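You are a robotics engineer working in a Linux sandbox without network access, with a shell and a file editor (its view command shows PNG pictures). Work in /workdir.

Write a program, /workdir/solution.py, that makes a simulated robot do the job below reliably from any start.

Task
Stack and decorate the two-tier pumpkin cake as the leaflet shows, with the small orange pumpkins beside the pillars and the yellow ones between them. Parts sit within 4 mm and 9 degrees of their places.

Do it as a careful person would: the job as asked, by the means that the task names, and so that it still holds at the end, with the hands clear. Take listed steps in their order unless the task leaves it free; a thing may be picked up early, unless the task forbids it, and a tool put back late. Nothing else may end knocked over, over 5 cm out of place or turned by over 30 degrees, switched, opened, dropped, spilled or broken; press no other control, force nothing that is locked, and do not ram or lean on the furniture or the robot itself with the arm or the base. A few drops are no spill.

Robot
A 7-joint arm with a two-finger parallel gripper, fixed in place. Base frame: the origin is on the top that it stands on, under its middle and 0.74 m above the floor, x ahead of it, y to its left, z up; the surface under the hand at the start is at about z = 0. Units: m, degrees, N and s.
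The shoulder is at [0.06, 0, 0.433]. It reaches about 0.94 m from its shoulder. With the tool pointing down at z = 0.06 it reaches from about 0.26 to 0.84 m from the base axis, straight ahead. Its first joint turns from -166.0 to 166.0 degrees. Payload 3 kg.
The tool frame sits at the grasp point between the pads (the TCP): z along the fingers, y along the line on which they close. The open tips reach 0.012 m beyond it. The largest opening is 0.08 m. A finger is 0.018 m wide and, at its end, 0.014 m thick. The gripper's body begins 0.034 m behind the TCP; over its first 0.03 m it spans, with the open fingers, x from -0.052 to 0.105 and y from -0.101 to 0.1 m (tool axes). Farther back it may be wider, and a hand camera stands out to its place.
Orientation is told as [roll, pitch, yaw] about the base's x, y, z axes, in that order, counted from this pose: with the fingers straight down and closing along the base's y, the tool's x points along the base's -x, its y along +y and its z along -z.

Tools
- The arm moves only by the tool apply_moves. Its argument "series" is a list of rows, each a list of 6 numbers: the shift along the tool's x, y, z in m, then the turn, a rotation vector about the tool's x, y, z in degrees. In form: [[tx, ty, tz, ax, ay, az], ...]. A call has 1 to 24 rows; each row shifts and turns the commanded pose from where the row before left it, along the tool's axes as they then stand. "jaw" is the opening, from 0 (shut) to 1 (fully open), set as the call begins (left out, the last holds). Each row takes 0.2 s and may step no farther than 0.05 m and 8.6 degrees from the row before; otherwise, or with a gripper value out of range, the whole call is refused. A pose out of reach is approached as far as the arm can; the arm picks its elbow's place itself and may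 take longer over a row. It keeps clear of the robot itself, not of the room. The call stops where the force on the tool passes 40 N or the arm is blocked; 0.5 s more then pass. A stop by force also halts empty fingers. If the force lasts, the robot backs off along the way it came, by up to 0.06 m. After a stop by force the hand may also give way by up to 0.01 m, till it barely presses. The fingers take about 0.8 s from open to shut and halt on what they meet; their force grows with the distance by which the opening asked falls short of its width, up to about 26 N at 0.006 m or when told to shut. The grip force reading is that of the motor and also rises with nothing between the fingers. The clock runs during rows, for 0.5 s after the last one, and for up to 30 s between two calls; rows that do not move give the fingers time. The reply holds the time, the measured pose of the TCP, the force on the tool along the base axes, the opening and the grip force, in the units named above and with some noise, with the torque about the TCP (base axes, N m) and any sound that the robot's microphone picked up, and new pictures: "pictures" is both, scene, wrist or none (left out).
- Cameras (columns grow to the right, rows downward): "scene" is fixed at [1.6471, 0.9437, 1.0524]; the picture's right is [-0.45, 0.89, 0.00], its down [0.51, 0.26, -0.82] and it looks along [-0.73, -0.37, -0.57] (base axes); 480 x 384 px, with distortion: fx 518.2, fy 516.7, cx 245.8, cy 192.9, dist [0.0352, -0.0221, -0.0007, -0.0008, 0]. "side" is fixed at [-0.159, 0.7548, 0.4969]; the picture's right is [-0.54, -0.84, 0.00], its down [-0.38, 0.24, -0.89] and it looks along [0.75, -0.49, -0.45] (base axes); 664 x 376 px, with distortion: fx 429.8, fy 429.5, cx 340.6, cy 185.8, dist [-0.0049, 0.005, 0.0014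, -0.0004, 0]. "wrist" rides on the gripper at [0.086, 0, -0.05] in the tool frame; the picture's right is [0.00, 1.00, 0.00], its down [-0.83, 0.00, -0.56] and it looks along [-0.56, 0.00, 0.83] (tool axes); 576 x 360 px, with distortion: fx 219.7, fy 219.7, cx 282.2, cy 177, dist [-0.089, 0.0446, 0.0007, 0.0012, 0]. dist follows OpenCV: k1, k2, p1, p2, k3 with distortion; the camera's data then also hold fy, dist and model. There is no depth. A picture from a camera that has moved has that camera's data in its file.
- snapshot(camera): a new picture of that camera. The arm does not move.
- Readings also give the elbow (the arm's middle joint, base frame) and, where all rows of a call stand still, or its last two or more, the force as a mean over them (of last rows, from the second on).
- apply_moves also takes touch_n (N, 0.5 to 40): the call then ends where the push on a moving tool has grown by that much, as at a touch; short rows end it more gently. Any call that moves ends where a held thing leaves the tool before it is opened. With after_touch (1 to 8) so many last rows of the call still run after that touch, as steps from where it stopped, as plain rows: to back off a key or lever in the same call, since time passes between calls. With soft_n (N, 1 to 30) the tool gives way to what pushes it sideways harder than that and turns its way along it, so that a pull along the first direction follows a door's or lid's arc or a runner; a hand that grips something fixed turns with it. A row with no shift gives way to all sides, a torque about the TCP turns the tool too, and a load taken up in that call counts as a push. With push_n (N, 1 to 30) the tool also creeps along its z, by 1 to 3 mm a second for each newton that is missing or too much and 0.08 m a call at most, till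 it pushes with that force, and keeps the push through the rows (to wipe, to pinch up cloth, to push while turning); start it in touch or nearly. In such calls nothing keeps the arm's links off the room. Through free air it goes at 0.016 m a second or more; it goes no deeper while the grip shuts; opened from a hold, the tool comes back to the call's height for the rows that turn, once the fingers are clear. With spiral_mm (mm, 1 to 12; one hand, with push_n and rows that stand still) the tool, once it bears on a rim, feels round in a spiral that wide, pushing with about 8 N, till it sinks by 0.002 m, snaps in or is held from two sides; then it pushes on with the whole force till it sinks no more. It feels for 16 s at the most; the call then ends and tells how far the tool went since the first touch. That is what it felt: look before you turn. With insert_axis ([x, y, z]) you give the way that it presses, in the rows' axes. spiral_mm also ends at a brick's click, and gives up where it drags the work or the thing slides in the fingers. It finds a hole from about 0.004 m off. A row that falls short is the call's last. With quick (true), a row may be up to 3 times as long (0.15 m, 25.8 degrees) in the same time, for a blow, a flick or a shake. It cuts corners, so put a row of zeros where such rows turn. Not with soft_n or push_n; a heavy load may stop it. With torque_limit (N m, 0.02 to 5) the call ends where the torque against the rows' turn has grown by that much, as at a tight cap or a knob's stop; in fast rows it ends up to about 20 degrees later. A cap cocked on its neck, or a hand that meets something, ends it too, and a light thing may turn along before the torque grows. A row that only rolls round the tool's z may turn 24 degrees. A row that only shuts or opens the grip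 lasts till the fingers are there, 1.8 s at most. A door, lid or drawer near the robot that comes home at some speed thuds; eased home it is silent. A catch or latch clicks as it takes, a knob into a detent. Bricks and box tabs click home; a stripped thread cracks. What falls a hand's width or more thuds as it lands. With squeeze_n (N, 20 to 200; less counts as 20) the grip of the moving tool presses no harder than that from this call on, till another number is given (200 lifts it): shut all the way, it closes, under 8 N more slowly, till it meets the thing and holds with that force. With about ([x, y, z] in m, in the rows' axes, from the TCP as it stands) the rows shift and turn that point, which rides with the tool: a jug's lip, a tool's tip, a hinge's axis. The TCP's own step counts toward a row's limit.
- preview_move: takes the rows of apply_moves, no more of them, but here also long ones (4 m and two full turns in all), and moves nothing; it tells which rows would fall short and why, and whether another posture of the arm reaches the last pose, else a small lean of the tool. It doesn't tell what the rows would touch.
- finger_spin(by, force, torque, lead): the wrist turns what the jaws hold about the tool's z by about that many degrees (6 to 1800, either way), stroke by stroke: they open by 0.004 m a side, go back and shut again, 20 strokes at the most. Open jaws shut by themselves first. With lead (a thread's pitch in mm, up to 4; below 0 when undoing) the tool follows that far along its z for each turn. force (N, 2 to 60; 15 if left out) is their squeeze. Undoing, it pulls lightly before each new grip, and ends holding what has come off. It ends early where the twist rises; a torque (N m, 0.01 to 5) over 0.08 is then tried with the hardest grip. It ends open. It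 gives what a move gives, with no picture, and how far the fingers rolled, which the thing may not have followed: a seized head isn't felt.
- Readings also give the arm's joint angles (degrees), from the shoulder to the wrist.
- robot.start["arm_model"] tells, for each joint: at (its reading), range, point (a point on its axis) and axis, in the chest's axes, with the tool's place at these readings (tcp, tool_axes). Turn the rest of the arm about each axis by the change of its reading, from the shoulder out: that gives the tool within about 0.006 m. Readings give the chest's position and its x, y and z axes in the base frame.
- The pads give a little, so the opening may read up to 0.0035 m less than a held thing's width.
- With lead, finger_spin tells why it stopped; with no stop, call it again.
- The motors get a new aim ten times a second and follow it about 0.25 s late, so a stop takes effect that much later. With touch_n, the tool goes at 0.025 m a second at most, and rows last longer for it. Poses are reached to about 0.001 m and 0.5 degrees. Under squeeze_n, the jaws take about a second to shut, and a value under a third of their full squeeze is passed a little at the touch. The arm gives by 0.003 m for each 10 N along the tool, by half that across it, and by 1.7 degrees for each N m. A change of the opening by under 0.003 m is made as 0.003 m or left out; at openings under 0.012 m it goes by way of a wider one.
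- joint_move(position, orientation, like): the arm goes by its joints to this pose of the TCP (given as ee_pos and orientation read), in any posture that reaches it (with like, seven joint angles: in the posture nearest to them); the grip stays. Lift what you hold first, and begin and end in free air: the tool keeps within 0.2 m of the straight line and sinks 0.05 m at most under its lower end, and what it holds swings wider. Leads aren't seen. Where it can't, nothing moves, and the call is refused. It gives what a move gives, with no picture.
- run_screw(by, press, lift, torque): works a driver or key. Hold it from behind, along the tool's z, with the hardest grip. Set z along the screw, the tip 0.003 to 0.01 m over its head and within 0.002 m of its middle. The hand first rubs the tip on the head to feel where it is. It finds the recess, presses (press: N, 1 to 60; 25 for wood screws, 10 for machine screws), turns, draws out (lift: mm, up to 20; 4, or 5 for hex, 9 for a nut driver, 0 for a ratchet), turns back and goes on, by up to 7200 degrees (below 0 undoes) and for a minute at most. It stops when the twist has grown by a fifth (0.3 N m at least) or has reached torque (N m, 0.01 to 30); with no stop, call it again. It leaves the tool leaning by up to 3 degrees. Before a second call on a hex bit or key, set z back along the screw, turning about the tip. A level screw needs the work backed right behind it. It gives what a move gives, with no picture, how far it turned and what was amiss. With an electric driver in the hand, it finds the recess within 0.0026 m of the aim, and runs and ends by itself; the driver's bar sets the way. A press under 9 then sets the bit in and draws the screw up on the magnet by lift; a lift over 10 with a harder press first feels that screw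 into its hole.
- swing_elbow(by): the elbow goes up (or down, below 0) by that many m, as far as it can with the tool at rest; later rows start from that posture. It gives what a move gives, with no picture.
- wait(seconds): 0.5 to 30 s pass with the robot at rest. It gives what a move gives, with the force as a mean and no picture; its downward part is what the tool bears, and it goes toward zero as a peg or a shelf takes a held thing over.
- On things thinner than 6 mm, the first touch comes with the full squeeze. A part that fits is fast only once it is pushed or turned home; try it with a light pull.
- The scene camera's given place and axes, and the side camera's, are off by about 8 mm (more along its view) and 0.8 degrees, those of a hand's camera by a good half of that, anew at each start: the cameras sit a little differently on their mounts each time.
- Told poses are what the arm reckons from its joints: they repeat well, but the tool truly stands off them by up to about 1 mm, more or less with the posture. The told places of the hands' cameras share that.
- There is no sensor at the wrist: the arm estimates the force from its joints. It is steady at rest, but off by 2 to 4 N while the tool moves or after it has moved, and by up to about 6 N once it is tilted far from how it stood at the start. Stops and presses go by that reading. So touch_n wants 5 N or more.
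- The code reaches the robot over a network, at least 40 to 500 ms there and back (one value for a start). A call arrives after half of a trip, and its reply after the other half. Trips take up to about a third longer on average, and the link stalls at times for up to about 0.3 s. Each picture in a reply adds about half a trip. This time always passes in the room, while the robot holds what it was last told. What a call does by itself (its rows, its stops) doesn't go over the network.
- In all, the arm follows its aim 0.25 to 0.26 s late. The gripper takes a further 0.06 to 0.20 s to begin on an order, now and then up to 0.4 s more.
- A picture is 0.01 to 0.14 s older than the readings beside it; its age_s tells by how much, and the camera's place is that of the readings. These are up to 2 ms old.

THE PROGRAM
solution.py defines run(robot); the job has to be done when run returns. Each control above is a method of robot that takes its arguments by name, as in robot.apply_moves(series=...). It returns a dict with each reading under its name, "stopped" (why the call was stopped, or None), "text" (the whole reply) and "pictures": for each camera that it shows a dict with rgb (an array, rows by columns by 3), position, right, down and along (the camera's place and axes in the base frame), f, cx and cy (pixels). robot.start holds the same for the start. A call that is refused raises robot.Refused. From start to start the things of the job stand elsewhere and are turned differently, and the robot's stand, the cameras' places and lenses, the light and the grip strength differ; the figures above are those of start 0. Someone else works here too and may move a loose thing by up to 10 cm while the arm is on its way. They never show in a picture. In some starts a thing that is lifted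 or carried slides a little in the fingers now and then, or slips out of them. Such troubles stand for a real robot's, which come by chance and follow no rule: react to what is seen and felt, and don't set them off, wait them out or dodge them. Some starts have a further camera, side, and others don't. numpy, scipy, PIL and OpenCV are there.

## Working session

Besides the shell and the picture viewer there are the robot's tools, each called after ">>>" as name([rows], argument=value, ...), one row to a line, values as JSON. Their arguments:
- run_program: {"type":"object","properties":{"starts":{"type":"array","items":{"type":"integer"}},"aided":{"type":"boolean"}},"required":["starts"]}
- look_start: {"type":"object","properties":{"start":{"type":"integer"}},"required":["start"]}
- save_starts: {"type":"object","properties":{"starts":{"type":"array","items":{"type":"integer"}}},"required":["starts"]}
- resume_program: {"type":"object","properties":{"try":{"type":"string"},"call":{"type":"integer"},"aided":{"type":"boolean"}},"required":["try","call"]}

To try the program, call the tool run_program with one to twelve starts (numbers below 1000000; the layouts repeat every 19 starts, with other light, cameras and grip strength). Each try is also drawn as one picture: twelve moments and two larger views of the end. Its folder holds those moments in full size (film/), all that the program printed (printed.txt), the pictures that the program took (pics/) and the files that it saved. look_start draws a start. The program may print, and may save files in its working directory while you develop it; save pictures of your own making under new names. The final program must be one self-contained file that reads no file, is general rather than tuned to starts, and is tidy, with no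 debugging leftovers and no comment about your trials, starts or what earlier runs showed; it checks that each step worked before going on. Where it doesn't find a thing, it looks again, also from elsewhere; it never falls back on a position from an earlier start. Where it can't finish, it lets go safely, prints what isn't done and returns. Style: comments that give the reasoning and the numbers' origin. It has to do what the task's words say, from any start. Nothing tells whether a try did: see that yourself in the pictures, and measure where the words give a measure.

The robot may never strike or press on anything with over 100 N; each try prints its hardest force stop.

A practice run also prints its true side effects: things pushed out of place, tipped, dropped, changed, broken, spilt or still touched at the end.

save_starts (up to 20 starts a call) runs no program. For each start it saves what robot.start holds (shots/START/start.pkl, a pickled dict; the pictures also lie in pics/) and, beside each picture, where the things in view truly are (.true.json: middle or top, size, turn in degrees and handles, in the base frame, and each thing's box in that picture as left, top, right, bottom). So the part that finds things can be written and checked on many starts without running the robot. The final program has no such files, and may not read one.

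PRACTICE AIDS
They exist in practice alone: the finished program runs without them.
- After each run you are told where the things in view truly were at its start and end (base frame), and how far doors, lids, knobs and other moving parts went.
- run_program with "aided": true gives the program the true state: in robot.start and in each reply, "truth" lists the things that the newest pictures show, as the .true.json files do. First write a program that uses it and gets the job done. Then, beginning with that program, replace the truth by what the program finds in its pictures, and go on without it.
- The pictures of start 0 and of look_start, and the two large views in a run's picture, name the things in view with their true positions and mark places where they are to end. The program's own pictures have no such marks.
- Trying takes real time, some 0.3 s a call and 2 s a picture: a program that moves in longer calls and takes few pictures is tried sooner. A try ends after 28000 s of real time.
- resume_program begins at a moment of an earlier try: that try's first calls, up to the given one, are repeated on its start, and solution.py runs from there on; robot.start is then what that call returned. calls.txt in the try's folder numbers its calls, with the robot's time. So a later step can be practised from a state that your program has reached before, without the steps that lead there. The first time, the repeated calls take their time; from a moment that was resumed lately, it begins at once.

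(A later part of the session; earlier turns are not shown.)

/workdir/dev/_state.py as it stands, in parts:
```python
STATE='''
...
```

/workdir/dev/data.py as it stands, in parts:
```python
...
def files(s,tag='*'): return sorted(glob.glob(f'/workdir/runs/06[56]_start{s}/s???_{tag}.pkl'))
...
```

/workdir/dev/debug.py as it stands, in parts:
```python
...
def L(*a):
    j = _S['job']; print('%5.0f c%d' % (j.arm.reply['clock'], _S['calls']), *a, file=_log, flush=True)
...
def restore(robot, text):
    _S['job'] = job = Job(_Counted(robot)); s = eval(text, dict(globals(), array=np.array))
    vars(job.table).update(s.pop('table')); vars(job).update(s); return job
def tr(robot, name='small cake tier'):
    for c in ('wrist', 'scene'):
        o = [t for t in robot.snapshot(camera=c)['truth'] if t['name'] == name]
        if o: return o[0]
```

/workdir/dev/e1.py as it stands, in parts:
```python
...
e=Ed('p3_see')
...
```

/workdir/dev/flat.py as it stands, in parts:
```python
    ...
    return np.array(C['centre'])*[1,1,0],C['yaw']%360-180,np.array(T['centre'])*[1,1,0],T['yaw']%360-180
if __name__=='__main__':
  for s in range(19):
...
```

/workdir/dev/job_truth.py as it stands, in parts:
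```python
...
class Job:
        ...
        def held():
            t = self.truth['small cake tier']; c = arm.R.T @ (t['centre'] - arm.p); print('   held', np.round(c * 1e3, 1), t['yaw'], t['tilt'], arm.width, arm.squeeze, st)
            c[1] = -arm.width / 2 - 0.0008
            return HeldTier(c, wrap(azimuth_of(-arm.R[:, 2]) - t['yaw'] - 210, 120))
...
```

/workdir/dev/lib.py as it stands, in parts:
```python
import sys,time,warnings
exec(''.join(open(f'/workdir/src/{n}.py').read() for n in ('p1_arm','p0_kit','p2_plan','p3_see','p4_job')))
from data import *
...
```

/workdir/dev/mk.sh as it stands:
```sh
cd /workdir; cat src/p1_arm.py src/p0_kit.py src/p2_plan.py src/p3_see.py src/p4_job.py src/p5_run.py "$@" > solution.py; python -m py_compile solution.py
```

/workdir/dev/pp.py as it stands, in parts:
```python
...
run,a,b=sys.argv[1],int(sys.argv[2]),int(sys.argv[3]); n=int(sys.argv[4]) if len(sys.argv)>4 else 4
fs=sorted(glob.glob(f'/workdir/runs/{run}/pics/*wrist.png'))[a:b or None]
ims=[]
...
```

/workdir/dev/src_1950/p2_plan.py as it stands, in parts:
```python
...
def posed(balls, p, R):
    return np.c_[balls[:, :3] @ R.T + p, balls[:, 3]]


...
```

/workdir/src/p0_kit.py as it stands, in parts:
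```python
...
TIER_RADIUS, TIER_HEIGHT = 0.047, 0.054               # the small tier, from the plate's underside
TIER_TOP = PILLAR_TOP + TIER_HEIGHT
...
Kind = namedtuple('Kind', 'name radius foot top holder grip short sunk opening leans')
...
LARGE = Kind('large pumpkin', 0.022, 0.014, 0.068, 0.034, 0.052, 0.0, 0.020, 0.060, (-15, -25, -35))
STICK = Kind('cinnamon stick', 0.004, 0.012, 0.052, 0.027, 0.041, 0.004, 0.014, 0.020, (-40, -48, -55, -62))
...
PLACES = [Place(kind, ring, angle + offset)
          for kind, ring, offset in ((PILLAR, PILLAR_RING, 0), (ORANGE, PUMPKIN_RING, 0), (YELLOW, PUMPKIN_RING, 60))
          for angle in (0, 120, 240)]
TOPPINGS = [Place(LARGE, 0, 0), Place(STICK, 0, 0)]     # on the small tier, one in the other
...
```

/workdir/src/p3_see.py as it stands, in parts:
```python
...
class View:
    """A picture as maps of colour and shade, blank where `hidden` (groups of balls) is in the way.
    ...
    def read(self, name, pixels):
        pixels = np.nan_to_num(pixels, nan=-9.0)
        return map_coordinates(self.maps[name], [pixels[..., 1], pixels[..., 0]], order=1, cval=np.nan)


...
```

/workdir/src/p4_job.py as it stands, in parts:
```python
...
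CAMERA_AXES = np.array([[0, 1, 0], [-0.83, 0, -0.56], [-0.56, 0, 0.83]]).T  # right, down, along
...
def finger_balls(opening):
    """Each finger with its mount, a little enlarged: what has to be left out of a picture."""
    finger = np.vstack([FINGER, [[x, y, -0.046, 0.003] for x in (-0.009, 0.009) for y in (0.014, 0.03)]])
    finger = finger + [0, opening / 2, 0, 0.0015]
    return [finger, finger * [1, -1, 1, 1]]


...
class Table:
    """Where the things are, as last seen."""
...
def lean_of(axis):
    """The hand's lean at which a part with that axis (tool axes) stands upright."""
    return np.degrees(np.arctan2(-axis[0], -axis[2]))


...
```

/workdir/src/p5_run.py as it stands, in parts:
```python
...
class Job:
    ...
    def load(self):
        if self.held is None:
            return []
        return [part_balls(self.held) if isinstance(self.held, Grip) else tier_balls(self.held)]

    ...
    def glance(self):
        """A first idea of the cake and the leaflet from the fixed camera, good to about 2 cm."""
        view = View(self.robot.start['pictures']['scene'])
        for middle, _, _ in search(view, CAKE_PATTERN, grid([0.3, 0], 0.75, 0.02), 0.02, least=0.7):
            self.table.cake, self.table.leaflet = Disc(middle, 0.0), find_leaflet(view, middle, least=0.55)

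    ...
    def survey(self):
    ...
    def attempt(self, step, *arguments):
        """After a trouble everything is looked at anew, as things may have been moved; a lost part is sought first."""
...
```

View /workdir/dev/a.png

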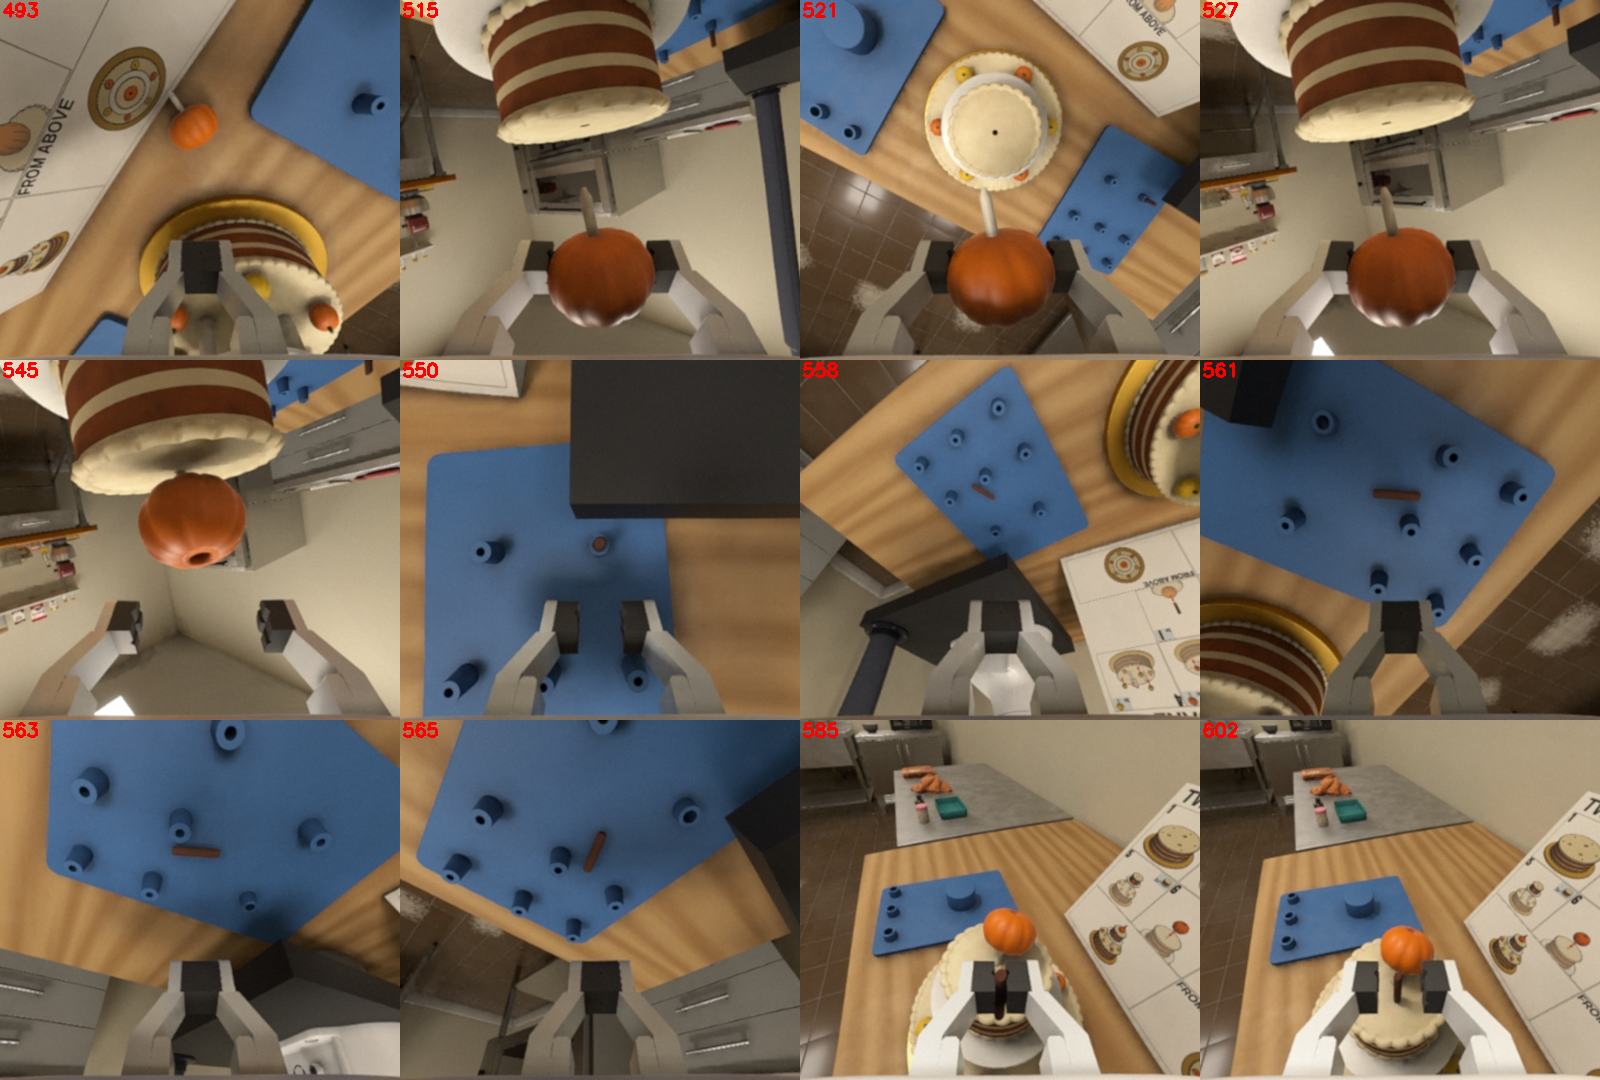

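View /workdir/dev/b.png

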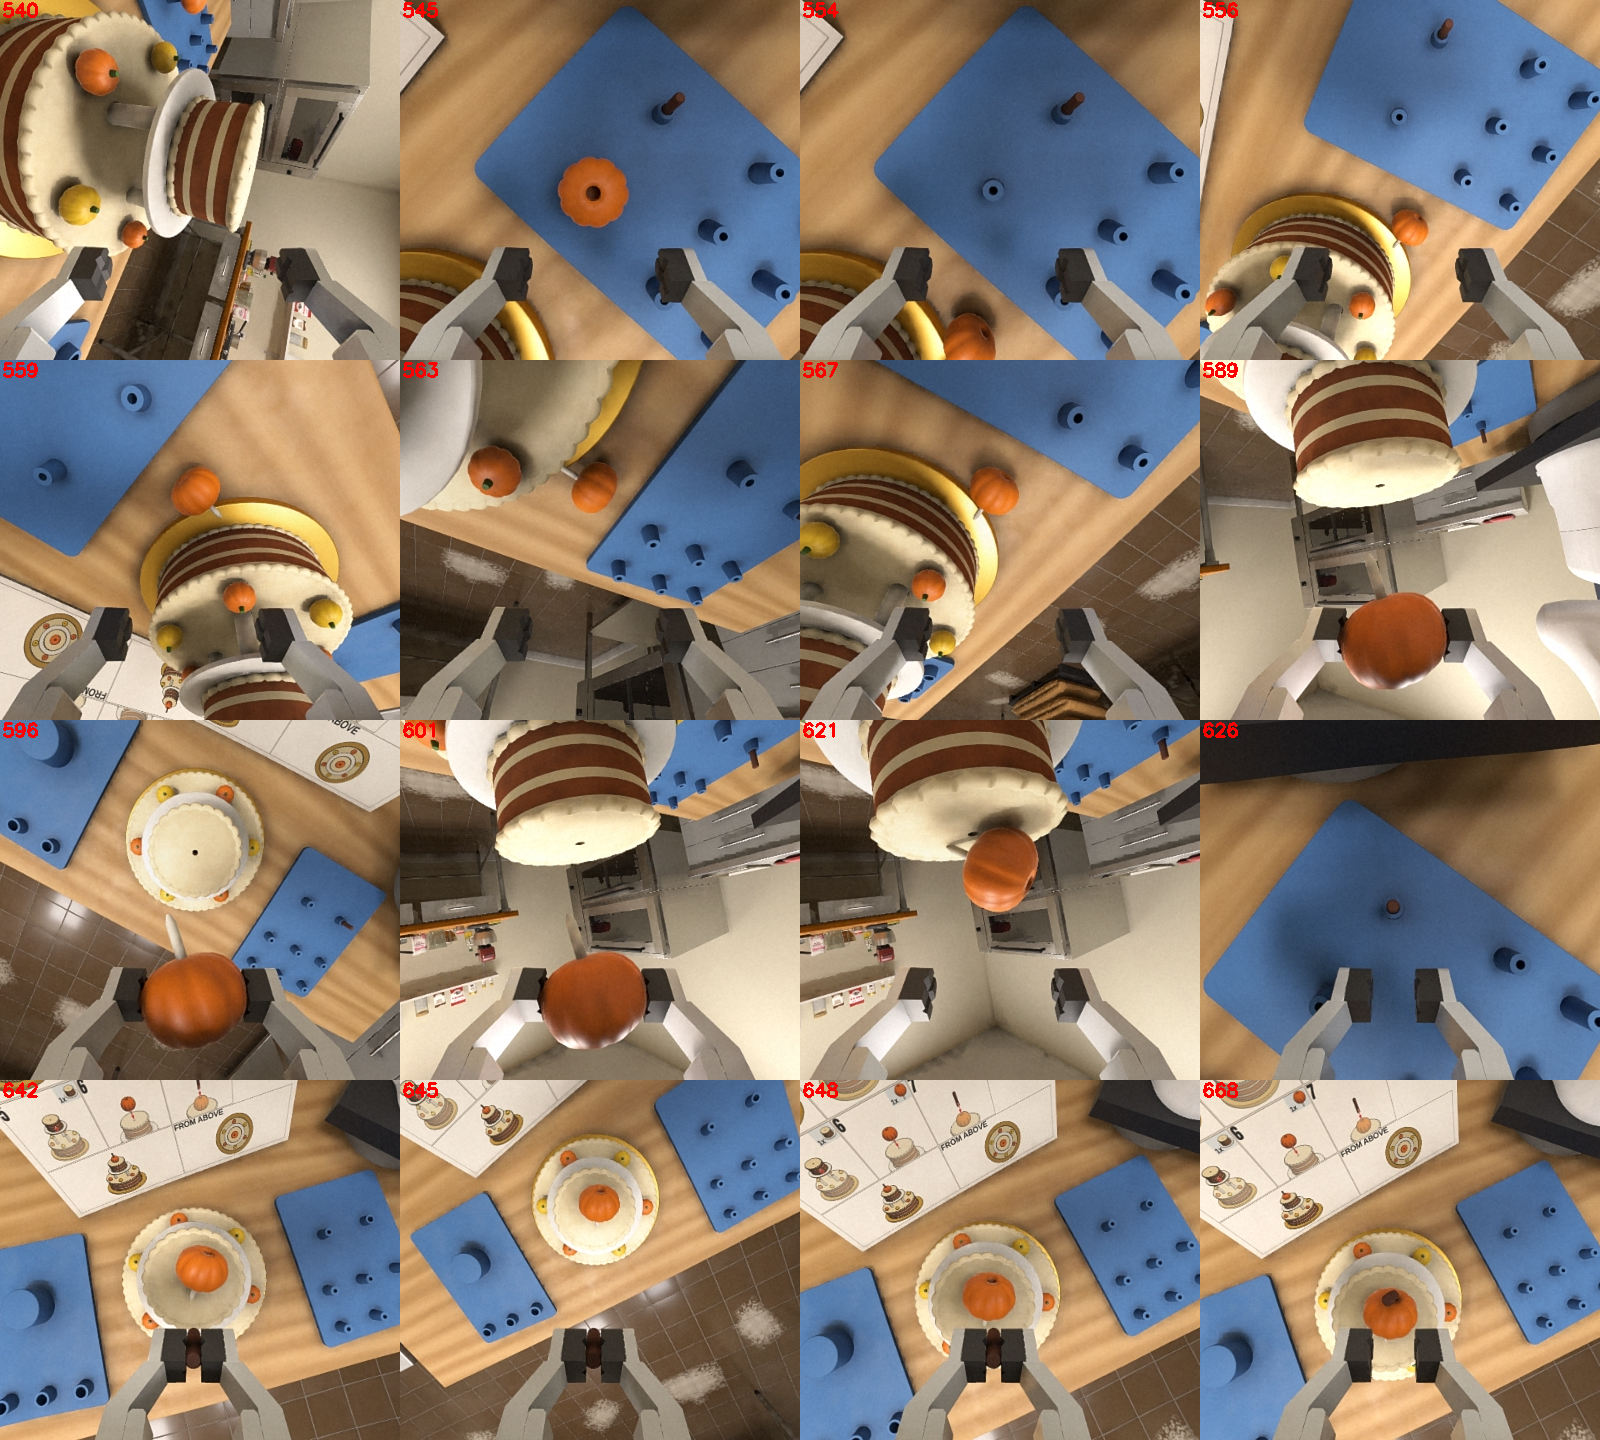

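```bash
cd /workdir; cat dev/debug.py dev/mkr.sh; ls dev/*.py | tr '\n' ' '; cat runs/229_start408/pics/601_wrist.json | head -c 700; echo; ls runs/229_start408/pics | head -20 | tr '\n' ' '; grep -n wait runs/229_start400/calls.txt
```

```text
# ---- development wrapper (not part of the final program)
import pickle, sys, time, traceback, warnings
np.set_printoptions(suppress=True, precision=1, linewidth=200)
QUIET = False; _log = open('log.txt', 'w'); _all = open('all.txt', 'w'); _S = dict(n=0, calls=0, job=None, truth={})
def L(*a):
    j = _S['job']; print('%5.0f c%d' % (j.arm.reply['clock'], _S['calls']), *a, file=_log, flush=True)
class _Counted:
    def __init__(s, r): s._r = r; s.start = r.start; s.Refused = r.Refused
    def __getattr__(s, n):
        f = getattr(s._r, n)
        def g(**k):
            r = f(**k); _S['calls'] += 1
            if n != 'snapshot': print(_S['calls'], n[:5], len(k.get('series', [])), 'jaw %.4f' % (k['jaw'] * .08) if 'jaw' in k else '', r['clock'], r['ee_pos'], r['orientation'], r['contact_force'], r['grip_width'], r['grip_force'], (r.get('stopped') or '')[:40], [round(a) for a in r['joint angles']], file=_all, flush=True)
            j = _S['job']
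            if j and j.table.leaflet and j.table.cake and _S['calls'] > 3 and n != 'snapshot':
                ob = j.table.obstacles(); b = forearm_balls(*j.planner.kin.forward(np.array(r['joint angles']))[2:]); gg = (ob.gap(b), ob.room_gap(b))
                if gg[0] < 0.003 or gg[1] < -0.005: L('   TIGHT', n[:5], np.round(np.array(gg) * 1e3), r['joint angles'])
            if r.get('stopped'): L('   STOP', n, r['stopped'][:70], r.get('contact_force'))
            for key in ('sound', 'sounds'):
                if r.get(key): L('   SOUND', r[key])
            return r
        return g
_pic = Arm.picture
def _picture(self):
    pic = _pic(self); f = sys._getframe(1); names = []
    while f: names.append(f.f_code.co_name); f = f.f_back
    tag = [n for n in names if n not in ('view', 'look_at', 'w', '<genexpr>', '<lambda>', '<listcomp>')][0].replace('_', '')
    j = _S['job']; d = dict(pic); del d['rgb']
    d.update(ee_pos=self.p, R=self.R, truth=self.reply.get('truth'), w=self.width, tag=tag, mount=j.mount, png=cv2.imencode('.png', pic['rgb'])[1],
             held=j.held and ((j.held.kind.name, j.held.tip, j.held.axis) if isinstance(j.held, Grip) else tuple(j.held)))
    pickle.dump(d, open(f"s{_S['n']:03d}_{tag}.pkl", 'wb')); _S['n'] += 1; _S['now'] = d['truth'] or []
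    for t in _S['now']:
        if t['name'] in ('large cake tier', 'cake leaflet', 'tier board', 'decoration board', 'small cake tier'):
            o = _S['truth'].get(t['name']); _S['truth'][t['name']] = t
            if o and t['name'] != 'small cake tier' and (np.abs(np.array(o['centre']) - t['centre']).max() > 0.0015 or abs(wrap(o['yaw'] - t['yaw'])) > 1.5):
                L('   CHANGE', t['name'], o['centre'], o['yaw'], '->', t['centre'], t['yaw'])
    return pic
Arm.picture = _picture
_NM = {'pillar': 'cake pillar', 'orange pumpkin': 'small sugar pumpkin', 'yellow pumpkin': 'small sugar pumpkin', 'large pumpkin': 'large sugar pumpkin', 'cinnamon stick': 'cinnamon stick'}
def _near(kind, p):
    c = [t for t in _S.get('now', []) if t['name'] == _NM[kind.name]]
    return min(c, key=lambda t: np.linalg.norm(np.array(t['centre']) - p)) if c else None
def _inhand(j):
    g = j.held; k = g.kind; m = j.arm.p + j.arm.R @ (g.tip + g.axis * (k.top - k.foot) / 2); t = _near(k, m)
    return t and (j.arm.R.T @ (t['centre'] - m) * 1e3, t['tilt'])
def _lying(k, f):
    m = f.tip + f.axis * (k.top - k.foot) / 2; t = _near(k, m)
    return t and (m * 1e3, 'err', (t['centre'] - m) * 1e3, 'tilt', round(np.degrees(np.arccos(f.axis[2]))), t['tilt'], 'share', round(f.share, 2))
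def _tier(j):
    t = _S['truth'].get('small cake tier'); return t and (t['centre'], t['yaw'], t['tilt'])
def _placed(j, r, place):
    h = j.table.cake.hole(place) if place.ring else at_height(j.table.cake.middle, 0.2); t = _near(place.kind, h)
    return t and ((t['centre'] - h)[:2] * 1e3, t['foot_top_z'], t['tilt'])
_after = dict(
    glance=lambda j, r: (j.table.cake, j.table.leaflet), overview=lambda j, r: (j.table.cake.middle * 1e3, j.table.leaflet.middle * 1e3, [len(p) for p in j.table.patches]),
    calibrate=lambda j, r: (j.mount * 1e3, j.table.cake.middle * 1e3, round(j.table.cake.yaw, 1)), locate_cake=lambda j, r: (j.table.cake.middle * 1e3, round(j.table.cake.yaw, 1)),
    look_at_boards=lambda j, r: ([k.name for k in j.missing()], len(j.table.waiting), j.table.tier is not None, 'pics', _S['n']),
    pick=lambda j, r, k: (k.name, j.arm.width, np.round(j.arm.q)), come_over=lambda j, r, p: (_inhand(j), 'slid', (j.held.tip - j.origin.note.tip) * 1e3, (j.held.axis - j.origin.note.axis) * 57.3), enters=lambda j, r, *a: r or None or 'MISS',
    find_fallen=lambda j, r, k: (k.name, _lying(k, r[0])), pick_up=lambda j, r, k: (j.arm.width, round(lean_of(j.held.axis)), j.held.tip * 1e3), confirm=lambda j, r, p: '', check_holders=lambda j, r, k: (j.lost_at is None, len(j.table.waiting)), add_part=lambda j, r, p: True, survey=lambda j, r: True,
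    set_in=_placed, measure_tier=lambda j, r: ((j.table.tier - j.table.board.middle) * 1e3, round(j.table.board.yaw, 1), _tier(j)),
    sight_held_tier=lambda j, r: (j.held.middle * 1e3, j.held.axis * 57.3, round(j.held.offset), j.arm.width, j.arm.squeeze, _tier(j), np.round(j.arm.q)),
    sandwich_force=lambda j, r: (j.sandwich, j.arm.width, round(r, 1)), return_tier=lambda j, r: '', stack_tier=lambda j, r: _tier(j), put_back=lambda j, r: '', back_off=lambda j, r: '')
def _wrap(name, after):
    f = getattr(Job, name)
    def w(self, *a, **k):
        try: r = f(self, *a, **k)
        except Exception as e:
            if not getattr(e, 'told', 0):
                e.told = 1; L('TROUBLE in', name, e, 'pic', _S['n'] - 1); QUIET or print("TROUBLE", name, str(e)[:60])
                if not isinstance(e, Trouble): print('EXCEPTION'); L(traceback.format_exc())
            raise
        try: s = after(self, r, *a)
        except Exception as e: s = repr(e)
        if s is not True or name == 'check_holder': L(name, *(s if isinstance(s, tuple) else [s]))
        return r
    setattr(Job, name, w)
for _n, _a in _after.items():
    if hasattr(Job, _n): _wrap(_n, _a)
def run(robot):
    _S['job'] = job = Job(_Counted(robot)); t0 = time.process_time()
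    job.run(); L('END cpu %.0f' % (time.process_time() - t0))
for _n in ('PILLAR', 'ORANGE', 'YELLOW', 'LARGE', 'STICK'): _S[globals()[_n].name] = _n
Kind.__repr__ = lambda k: _S[k.name]
def _save(name):
    f = getattr(Job, name)
    def w(self, *a):
        with np.printoptions(precision=7, threshold=99999, suppress=True):
            open(f"state{_S['calls']:03d}_{name}.txt", 'w').write(repr(dict(table=vars(self.table), mount=self.mount, calibrated=self.calibrated, held=self.held, origin=self.origin and self.origin._replace(balls=[np.array([[0, 0, 0, 0.]])] * 5), lost_at=self.lost_at, strength=self.strength)))
        return f(self, *a)
    setattr(Job, name, w)
for _n in ('add_part', 'stack_tier', 'take_tier', 'set_in', 'survey', 'sight_held_tier'): _save(_n)
def restore(robot, text):
    _S['job'] = job = Job(_Counted(robot)); s = eval(text, dict(globals(), array=np.array))
    vars(job.table).update(s.pop('table')); vars(job).update(s); return job
def tr(robot, name='small cake tier'):
    for c in ('wrist', 'scene'):
        o = [t for t in robot.snapshot(camera=c)['truth'] if t['name'] == name]
        if o: return o[0]
# mkr.sh statefile script
cd /workdir; (echo "STATE='''"; cat $1; echo "'''.strip()") > dev/_state.py; sh dev/mk.sh dev/debug.py dev/_state.py $2
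dev/_e.py dev/_state.py dev/ba.py dev/base.py dev/body.py dev/chain.py dev/data.py dev/debug.py dev/drop.py dev/e.py dev/e0.py dev/e1.py dev/e2.py dev/e3.py dev/ed.py dev/ex.py dev/ex2.py dev/flat.py dev/job_truth.py dev/lay.py dev/lib.py dev/lib0.py dev/mont.py dev/o.py dev/offl.py dev/ov.py dev/p3_before_edge.py dev/p4_pinch.py dev/pin.py dev/plan0.py dev/pp.py dev/reach.py dev/rect.py dev/ser.py dev/show.py dev/slides.py dev/solution_210.py dev/sq.py dev/t.py dev/t1.py dev/t10.py dev/t11.py dev/t12.py dev/t13.py dev/t14.py dev/t15.py dev/t16.py dev/t17.py dev/t18.py dev/t19.py dev/t2.py dev/t20.py dev/t21.py dev/t22.py dev/t23.py dev/t24.py dev/t25.py dev/t26.py dev/t3.py dev/t30.py dev/t31.py dev/t32.py dev/t33.py dev/t34.py dev/t35.py dev/t36.py dev/t37.py dev/t38.py dev/t39.py dev/t4.py dev/t40.py dev/t5.py dev/t50.py dev/t51.py dev/t52.py dev/t53.py dev/t54.py dev/t55.py dev/t56.py dev/t57.py dev/t58.py dev/t59.py dev/t6.py dev/t60.py dev/t6b.py dev/t7.py dev/t8.py dev/t9.py dev/tier_t.py dev/w.py dev/x.py {"position": [0.449, -0.3143, 0.2226], "right": [-0.9692, 0.1724, 0.1756], "down": [0.1845, 0.0371, 0.9821], "along": [0.1628, 0.9844, -0.0677], "f": 219.7, "cx": 282.2, "cy": 177.0, "fy": 219.7, "dist": [-0.089, 0.0446, 0.0007, 0.0012, 0], "model": "radial", "age_s": 0.046}
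000_scene.json 000_scene.png 000_side.json 000_side.png 000_wrist.json 000_wrist.png 002_wrist.json 002_wrist.png 005_wrist.json 005_wrist.png 008_wrist.json 008_wrist.png 010_wrist.json 010_wrist.png 013_wrist.json 013_wrist.png 015_wrist.json 015_wrist.png 018_wrist.json 018_wrist.png 400:400 566.6 s wait
475:475 690.7 s wait
549:549 820.2 s wait
623:623 948.2 s wait
```

```bash
cd /workdir; sed -n '/^def belly/,/^def find_parts/p;/^def pieces/,/^def on_blue/p' src/p3_see.py | head -230; grep -n "^def " src/p3_see.py | tr '\n' ' '
```

```text
def belly(kind):
    """The height of a pumpkin's middle in its holder, and half its height without the stem."""
    top = kind.top - (0.004 if kind is not LARGE else 0.0)
    return (kind.holder + top) / 2, (top - kind.holder) / 2


def part_cloud(kind):
    """What gives a part's outline, as it stands in its holder, and the map that shows it."""
    if kind is PILLAR:
        return 'gloom', circle(PILLAR_MOUTH, kind.top, 72)
    if kind is STICK:
        return 'cinnamon', np.vstack([circle(kind.radius, z, 48) for z in (kind.holder, kind.top)])
    middle, half = belly(kind)
    return 'sugar', np.vstack([circle(kind.radius * np.cos(a), middle + half * np.sin(a), 48)
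                               for a in np.linspace(-1.5, 1.5, 25)])


def part_pattern(kind):
    if kind is PILLAR:
        shaft = np.linspace(0.05, 0.11, 4)
        return [Term('shade', circle(0.002, kind.top, 4), circle(0.0065, kind.top, 8)),
                Term('pale', circle(0.0065, kind.top, 8), None, 0.6),       # unlike the stick beside the black plate
                Term('neutral', along(shaft), along(shaft, (-0.012, 0.012)), 0.6),
                Term('blue', circle(0.016, kind.holder - 0.008, 8), None, 0.6)]
    if kind is STICK:
        return [Term('warm', along((0.038, 0.044, 0.05), (-0.001, 0.001)), across(0.044, 0.011)),
                Term('blue', along((0.035, 0.045), (-0.008, 0.008)))]
    middle = belly(kind)[0]
    return [Term('vivid', across(middle, 0.65 * kind.radius), across(middle, 1.3 * kind.radius))]


def pumpkin_pattern(kind, z, quarters=1):
    """On any ground; `z` is the height of its middle. Judged by quarters, it must stand out all round."""
    inner, outer = (np.split(across(z, share * kind.radius, 12), quarters) for share in (0.7, 1.3))
    return [Term('vivid', across(z, 0.65 * kind.radius))] + [Term('sugar', *pair, 40.0) for pair in zip(inner, outer)]


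def pumpkin_kind(view, shape, middle):
    """Tells the small ones apart by their colour; other kinds stay as they are."""
    if shape not in (ORANGE, YELLOW):
        return shape
    red = view.read('red', view.pixels(middle + np.vstack([circle(0.008, 0.005, 24), circle(0.0105, 0, 24)])))
    return ORANGE if np.sum(red > 0.5) > np.sum(red < 0.5) else YELLOW


def find_parts(view, kind, poses, count):
5:def ramp(x, low, high): 9:def circle(radius, z, count=12): 18:def restored(rgb): 109:def across(z, radius, count=10): 114:def along(heights, offsets=(0.0,)): 119:def match(view, pattern, poses): 143:def grid(middle, reach, step, yaws=(0.0,)): 148:def search(view, pattern, poses, step, turn=0.0, least=0.25, spacing=0.03, count=1): 164:def steepness(view, name, pixels, normals, span): 175:def fit_edges(view, name, outline, spreads, span): 206:def edge_normals(pixels, beside, beyond): 215:def fit_body(view, name, cloud, moves, spread): 234:def fit_hole(view, middle, radius, spread=0.002): 240:def find_hole(view, middle, radius, reach): 249:def belly(kind): 255:def part_cloud(kind): 266:def part_pattern(kind): 280:def pumpkin_pattern(kind, z, quarters=1): 286:def pumpkin_kind(view, shape, middle): 294:def find_parts(view, kind, poses, count): 305:def find_in_holder(view, kind, spot): 327:def part_pieces(kind): 344:def part_edges(view, kind, tip, frame): 367:def part_frame(axis, side): 372:def clearest(views, kind, guesses, count): 387:def fit_part(views, kind, guess, side, pivot, spreads): 408:def first_edge(view, steps, rows, least): 416:def pillar_ends(view, p, R, tip, axis, glaring): 435:def fit_held(view, kind, p, R, tip, axis): 456:def rod_pattern(kind, z): 467:def find_lying(view, kind, near, reach, ground): 479:def fit_lying(kind, views, middles, yaws): 497:def on_blue(view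, poses): 511:def cake_marks(filled): 517:def sight_marks(view, cake, filled, reach=0.004): 524:def fit_marks(marks, guess): 534:def find_cake(view, near, reach, filled): 551:def find_tier(view, near, reach): 559:def calibrate(views, cakes, filled): 583:def fit_tier(view, middle, axis, squashed=0.0): 616:def sits_on_pillars(view, cake): 626:def board_edges(margin, count): 635:def find_board(view, near): 655:def on_leaflet(across, up): 661:def find_leaflet(view, middle, near=None, least=0.8): 679:def blue_patches(view, middle): 690:def stands_in(view, kind, hole): 
```

```bash
cd /workdir; sed -n '234,246p;327,407p;435,495p' src/p3_see.py; cat > dev/rebuild.py <<'E'
"""State of an unaided try, from its first pictures."""
import sys,json,glob,pickle,cv2
exec(''.join(open(f'/workdir/src/{n}.py').read() for n in ('p1_arm','p0_kit','p2_plan','p3_see','p4_job','p5_run')))
def pic(f):
    d=json.load(open(f[:-4]+'.json')); d['rgb']=cv2.imread(f)[...,::-1].copy(); return d
def pose(d):
    R=np.array([d['right'],d['down'],d['along']]).T@np.linalg.inv(CAMERA_AXES); R=Rotation.from_matrix(R).as_matrix()
    return np.array(d['position'])-R@[0.086,0,-0.05],R
class Fake(Job):
    def __init__(s,run):
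        s.files=sorted(glob.glob(f'/workdir/runs/{run}/pics/*wrist.png'))[1:]; s.table=Table(); s.mount=np.zeros(6); s.calibrated=False; s.held=None
        s.robot=type('R',(),dict(start=dict(pictures=dict(scene=pic(f'/workdir/runs/{run}/pics/000_scene.png')))))
    def look_at(s,*a,hidden=(),**k):
        d=pic(s.files.pop(0)); p,R=pose(d)
        return View(d,s.mount,[posed(b,p,R) for b in finger_balls(0.08)]+list(hidden))
if __name__=='__main__':
    for n in ('PILLAR','ORANGE','YELLOW','LARGE','STICK'): globals().setdefault('N',{})[globals()[n].name]=n
    Kind.__repr__=lambda k:N[k.name]
    for run in sys.argv[1:]:
        j=Fake(run); j.glance(); j.survey(); t=j.table
        print(run,j.mount,t.cake,len(t.waiting))
        t.holders=[e for e in t.waiting if e[0] not in (STICK,LARGE)]; t.waiting=[e for e in t.waiting if e[0] in (STICK,LARGE)]; t.filled=set(PLACES)
        def dump(name):
            with np.printoptions(precision=7,threshold=99999,suppress=True):
                open(f'/workdir/runs/{run}/state_{name}.txt','w').write(repr(dict(table=vars(t),mount=j.mount,calibrated=True,held=None,origin=None,lost_at=None,strength=30.0)))
        dump('tier')
        t.tier=None; t.stacked=[(TIER_RADIUS,TIER_TOP)]; dump('large')
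        spot=[e for e in t.waiting if e[0] is LARGE]; t.holders+=spot; t.waiting=[e for e in t.waiting if e[0] is STICK]; dump('lost')
E
python dev/rebuild.py 229_start400 229_start401 229_start408
```

```text
def fit_hole(view, middle, radius, spread=0.002):
    """A dark round hole near `middle`, at that height."""
    shift = fit_body(view, 'gloom', middle + circle(radius, 0, 72), LEVEL, spread)
    return None if shift is None else middle + shift


def find_hole(view, middle, radius, reach):
    pattern = [Term('shade', circle(0.4 * radius, middle[2], 5), circle(radius + 0.0018, middle[2]))]
    for place, _, _ in search(view, pattern, grid(middle, reach, radius / 2), radius / 2, least=0.55):
        return fit_hole(view, at_height(place, middle[2]), radius)
    return None


def part_pieces(kind):
    """The part's convex pieces as (radius, height over its lower end) of circles, measured in pictures.

    The body comes first, then the mouth, end face, hole or stem, then a pumpkin's pick.
    """
    length = kind.top - kind.foot
    if kind is PILLAR:
        return [[(0.0068, 0.0), (0.0078, 0.003), (0.0078, length)], [(PILLAR_MOUTH, length)]]
    if kind is STICK:
        return [[(0.0032, 0.0), (0.003, length)], [(0.003, length)]]
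    middle, half = belly(kind)
    body = [((kind.radius + 0.0003) * (1 - abs(s) ** 2.2) ** (1 / 2.2), middle - kind.foot + half * s)
            for s in np.sin(np.linspace(-1.5, 1.5, 19))]
    crown = [(0.004, length - 0.001)] if kind is LARGE else [(0.002, length - 0.004), (0.0015, length)]
    return [body, crown, [(0.001, 0.0), (0.002, 0.002), (0.002, kind.sunk)]]


def part_edges(view, kind, tip, frame):
    """Points on the visible outlines of the pieces, and their normals in the picture."""
    points, normals, body = [], [], None
    for piece in part_pieces(kind):
        cloud = tip + np.vstack([circle(radius, height, 36) for radius, height in piece]) @ frame
        pixels = view.pixels(cloud).astype(np.float32)
        if not np.isfinite(pixels).all():
            return None
        corners = (pixels @ COMPASS.T).argmax(axis=0)
        edges = list(zip(cloud[corners], COMPASS))
        for a, b in zip(corners, np.roll(corners, -1)):         # long straight sides, a point in 10 pixels
            side = pixels[b] - pixels[a]
            edges += [(point, unit(side[::-1] * [1, -1]))
                      for point in np.linspace(cloud[a], cloud[b], int(np.hypot(*side) / 10) + 1)[1:-1]]
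        in_front = piece[0][1] > kind.sunk and (view.origin - cloud[0]) @ frame[2] > 0
        for point, normal in edges:
            if body is None or in_front or cv2.pointPolygonTest(body, view.pixels(point).tolist(), True) < -1.5:
                points.append(point)
                normals.append(normal)
        body = cv2.convexHull(pixels) if body is None else body
    return np.array(points), np.array(normals)


def part_frame(axis, side):
    across_it = unit(np.cross(side, axis))
    return np.array([across_it, np.cross(axis, across_it), axis])


def clearest(views, kind, guesses, count):
    """Those of the guesses (lower end, axis) whose outlines lie on the most edges."""
    def clarity(view, tip, axis):
        edges = part_edges(view, kind, tip, part_frame(axis, view.axes[:, 0]))
        if not edges:
            return 0.0
        falls = steepness(view, None, view.pixels(edges[0]), edges[1], 1.0)[1]
        return np.tanh(np.nan_to_num(falls).max(axis=1) / 2).mean()

    return sorted(guesses, key=lambda guess: -sum(clarity(view, *guess) for view in views))[:count]


PartFit = namedtuple('PartFit', 'tip axis share')


def fit_part(views, kind, guess, side, pivot, spreads):
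    """A part in any pose and before any ground, by its outlines; `share` is 0 if they aren't there.

    The guess (lower end, axis) may be off by two pixels, and by `spreads`: across, toward `side`,
    along its axis, and turned (rad) about the first two at `pivot` over its lower end.
    """
    tip, frame = guess[0], part_frame(guess[1], side)
    centre, edges = tip + pivot * frame[2], [part_edges(view, kind, tip, frame) for view in views]
    if not all(edges):
        return PartFit(*guess[:2], 0.0)
    both, normals = SideBySide(views), np.vstack([normals for _, normals in edges])

    def moved(points, x):
        return centre + x[:3] @ frame + Rotation.from_rotvec(x[3:] @ frame[:2]).apply(points - centre)

    x, share = fit_edges(both, None, lambda x: (both.pixels([moved(points, x) for points, _ in edges]), normals),
                         spreads, 3.0)
    end, ahead = moved(np.array([tip, tip + frame[2]]), np.zeros(5) if x is None else x)
    return PartFit(end, ahead - end, share)


def fit_held(view, kind, p, R, tip, axis):
    """A part in the hand at (p, R), which took it with that tip and axis (tool axes); None if it isn't made out.

    Only a pillar is long enough to pitch by much. A slide along the line of sight hardly shows, so
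    it has to earn its place: by a tenth more of the outline for each 15 mm.
    """
    def refined(guess):
        return fit_part([view], kind, guess, R[:, 1], -tip @ axis, [0.001, 0.0007, 0.002, 0.01, 0.04])

    if kind is PILLAR:
        # Before overexposed icing its lower end fades away, and the rest of its outline misleads.
        glaring = np.any(view.read('B', view.pixels(p + R @ tip + circle(0.012, 0))) > 250)
        end, direction = pillar_ends(view, p, R, tip, axis, glaring)
        return PartFit(p + R @ end, R @ direction, 0.0) if glaring else refined((p + R @ end, R @ direction))
    slides = np.arange(-0.002, kind.top - kind.grip + 0.012, 0.001)
    guesses = [(p + R @ (tip - slide * axis), R @ axis) for slide in slides]
    fits = map(refined, [(p + R @ tip, R @ axis)] + clearest([view], kind, guesses, 3))
    best = max(fits, key=lambda fit: fit.share - np.linalg.norm(fit.tip - p - R @ tip) / 0.15)
    return best if best.share > 0.6 else None


def rod_pattern(kind, z):
    """Lying along x. Nothing here is as rich in blue as a pillar, or as poor in it as the stick."""
    half = (kind.top - kind.foot) / 2
    spine = np.array([[x * (half - 0.005), 0, z] for x in np.linspace(-1, 1, 8)])
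    pairs = [(piece, piece + [0, s * (kind.radius + 0.004), 0]) for piece in np.split(spine, 4) for s in (-1, 1)]
    pairs += [(spine[:1], spine[:1] - [0.013, 0, 0]), (spine[-1:], spine[-1:] + [0.013, 0, 0])]
    if kind is PILLAR:
        return [Term('pale', spine)] + [Term('B', on, off, 25.0) for on, off in pairs]
    return [Term('red', spine)] + [Term('B', off, on, 25.0) for on, off in pairs]


def find_lying(view, kind, near, reach, ground):
    """Where such a part seems to lie on that height: a list of (middle, yaw)."""
    z = ground + kind.radius
    if kind in RODS:
        pattern, step, turn = rod_pattern(kind, z), 0.001 + kind.radius / 2, 0.3 / (kind.top - kind.foot) * 2
    else:
        pattern, step, turn = pumpkin_pattern(kind, z, quarters=4), 0.004, 0.0
    poses = grid(near, reach, step, np.arange(0, 180, turn or 180))
    found = search(view, pattern, poses, step, turn, least=0.9, spacing=0.02, count=12)
    return [(at_height(p, z), yaw) for p, yaw, _ in found if pumpkin_kind(view, kind, at_height(p, z)) is kind]


def fit_lying(kind, views, middles, yaws):
    """The pose of a fallen part from what `find_lying` gave in views from several sides; None if it isn't one."""
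    rays = [np.eye(3) - np.outer(*[unit(p - view.origin)] * 2) for view, p in zip(views, middles)]
    middle = np.linalg.solve(sum(rays), sum(ray @ view.origin for ray, view in zip(rays, views)))
    if kind in RODS:
        pivot, tilts = (kind.top - kind.foot) / 2, range(74, 107, 4)
    else:
        pivot, yaws, tilts = belly(kind)[0] - kind.foot, range(0, 360, 10), (20, 45, ON_PICK, ON_FLANK, ON_STEM, 175)
    axes = [turned('yz', [tilt, yaw]) @ UP for tilt in tilts for yaw in yaws]
    best, least = None, 0.6
    for guess in clearest(views, kind, [(middle - pivot * axis, axis) for axis in axes], 5):
        for _ in range(2):      # the outlines of the first fit are nearer to the true ones
            guess = fit_part(views, kind, guess, np.cross(UP, guess[1]), pivot, [0.003] * 3 + [0.15] * 2)
        if guess.share > least:
            best, least = guess, guess.share
    return best

229_start400 [-0.00074877 -0.00486469 -0.00587679 -0.00293377  0.00597302  0.00194076] Disc(middle=array([ 0.47505038, -0.18399055,  0.        ]), yaw=np.float64(344.91586868035193)) 11
229_start401 [-0.00253235  0.00197972 -0.0033001  -0.00195341  0.00427108  0.00635405] Disc(middle=array([0.46509659, 0.25494354, 0.        ]), yaw=np.float64(29.87853533060004)) 11
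229_start408 [ 0.000361   -0.00176389 -0.00202904 -0.0093804  -0.00127425 -0.00371289] Disc(middle=array([ 0.47381761, -0.18317706,  0.        ]), yaw=np.float64(224.96018562282)) 11
```

```bash
cd /workdir; sed -n '496,530p' runs/229_start408/calls.txt | awk '{printf "%s:%s:%s  ", $1,$2,substr($4,1,1)}'; echo; cat > dev/e.py <<'E'
QUIET=False
def run(robot):
    job=restore(robot,STATE); t=tr(robot,'large sugar pumpkin'); L(t)
    job.lost_at=np.array(t['centre'])
    e=Job.enters
    def enters(self,over,R):
        L('before',tr(robot,'large sugar pumpkin'),'tip',(over+R@self.held.tip)*1e3,'lean',lean_of(self.held.axis),self.held.axis)
        r=e(self,over,R); L('after',tr(robot,'large sugar pumpkin')); return r
    Job.enters=enters
    job.attempt(job.add_part,TOPPINGS[0]); L(tr(robot,'large sugar pumpkin'))
E
sh dev/mkr.sh runs/229_start401/state_lost.txt dev/e.py
```

```text
496:692.3:a  497:694.0:a  498:695.4:a  499:696.2:a  500:698.4:j  501:701.2:a  502:702.2:j  503:703.0:a  504:705.5:j  505:706.3:a  506:708.9:j  507:709.7:a  508:711.1:j  509:716.3:j  510:717.4:j  511:718.2:a  512:719.4:j  513:723.0:j  514:724.1:j  515:724.8:a  516:729.1:a  517:732.1:j  518:733.4:j  519:734.3:a  520:736.7:a  521:738.1:a  522:739.5:a  523:741.1:a  524:742.5:a  525:743.7:a  526:753.7:j  527:754.7:j  528:755.8:j  529:756.9:j  530:758.2:j  
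```

>>> resume_program(try="229_start401", call=441, aided=true)

```text
start 401: the program ran to its end; ended at 993 s after 125 calls; force stops 0; side effects: none; picture: runs/230_start401/film.png
truly, at the start (base frame, m): cake pillar middle [0.682, 0.393, 0.07], turned 175.0 degrees; cake pillar middle [0.747, 0.386, 0.07], turned 175.0 degrees; cake pillar middle [0.812, 0.38, 0.07], turned 175.0 degrees; small sugar pumpkin middle [0.234, 0.394, 0.036], turned -177.0 degrees; small sugar pumpkin middle [0.169, 0.39, 0.036], turned -177.0 degrees; small sugar pumpkin middle [0.173, 0.325, 0.036], turned -177.0 degrees; small sugar pumpkin middle [0.238, 0.329, 0.036], turned -177.0 degrees; small sugar pumpkin middle [0.104, 0.386, 0.036], turned -177.0 degrees; small sugar pumpkin middle [0.108, 0.322, 0.036], turned -177.0 degrees; small cake tier middle [0.733, 0.237, 0.073], turned 175.0 degrees; large sugar pumpkin middle [0.218, 0.233, 0.041], turned -177.0 degrees; cinnamon stick middle [0.134, 0.228, 0.032], turned -177.0 degrees; large cake tier middle [0.465, 0.255, 0.039], turned -180.0 degrees; tier board middle [0.736, 0.272, 0.026], turned 175.0 degrees; cake leaflet middle [0.403, -0.033, 0.133], turned 173.0 degrees; decoration board middle [0.176, 0.28, 0.017], turned -177.0 degrees
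truly, at the end (base frame, m): cake pillar middle [0.504, 0.277, 0.07], turned -131.0 degrees; cake pillar middle [0.426, 0.277, 0.07], turned -93.0 degrees; cake pillar middle [0.465, 0.21, 0.07], turned -95.0 degrees; small sugar pumpkin middle [0.535, 0.295, 0.08], turned 143.0 degrees; small sugar pumpkin middle [0.465, 0.336, 0.08], turned -172.0 degrees; small sugar pumpkin middle [0.464, 0.174, 0.08], turned -11.0 degrees; small sugar pumpkin middle [0.395, 0.214, 0.08], turned 134.0 degrees; small sugar pumpkin middle [0.395, 0.296, 0.08], turned -147.0 degrees; small sugar pumpkin middle [0.535, 0.215, 0.08], turned 33.0 degrees; small cake tier middle [0.464, 0.255, 0.148], turned -60.0 degrees; large sugar pumpkin middle [0.464, 0.256, 0.188], turned -97.0 degrees; cinnamon stick middle [0.133, 0.228, 0.032], turned -177.0 degrees; large cake tier middle [0.465, 0.255, 0.039], turned 180.0 degrees; cake leaflet middle [0.403, -0.033, 0.133], turned 173.0 degrees; tier board middle [0.736, 0.272, 0.026], turned 175.0 degrees; decoration board middle [0.176, 0.28, 0.017], turned -177.0 degrees
TROUBLE set_in the large pumpkin stuck in its hole
```

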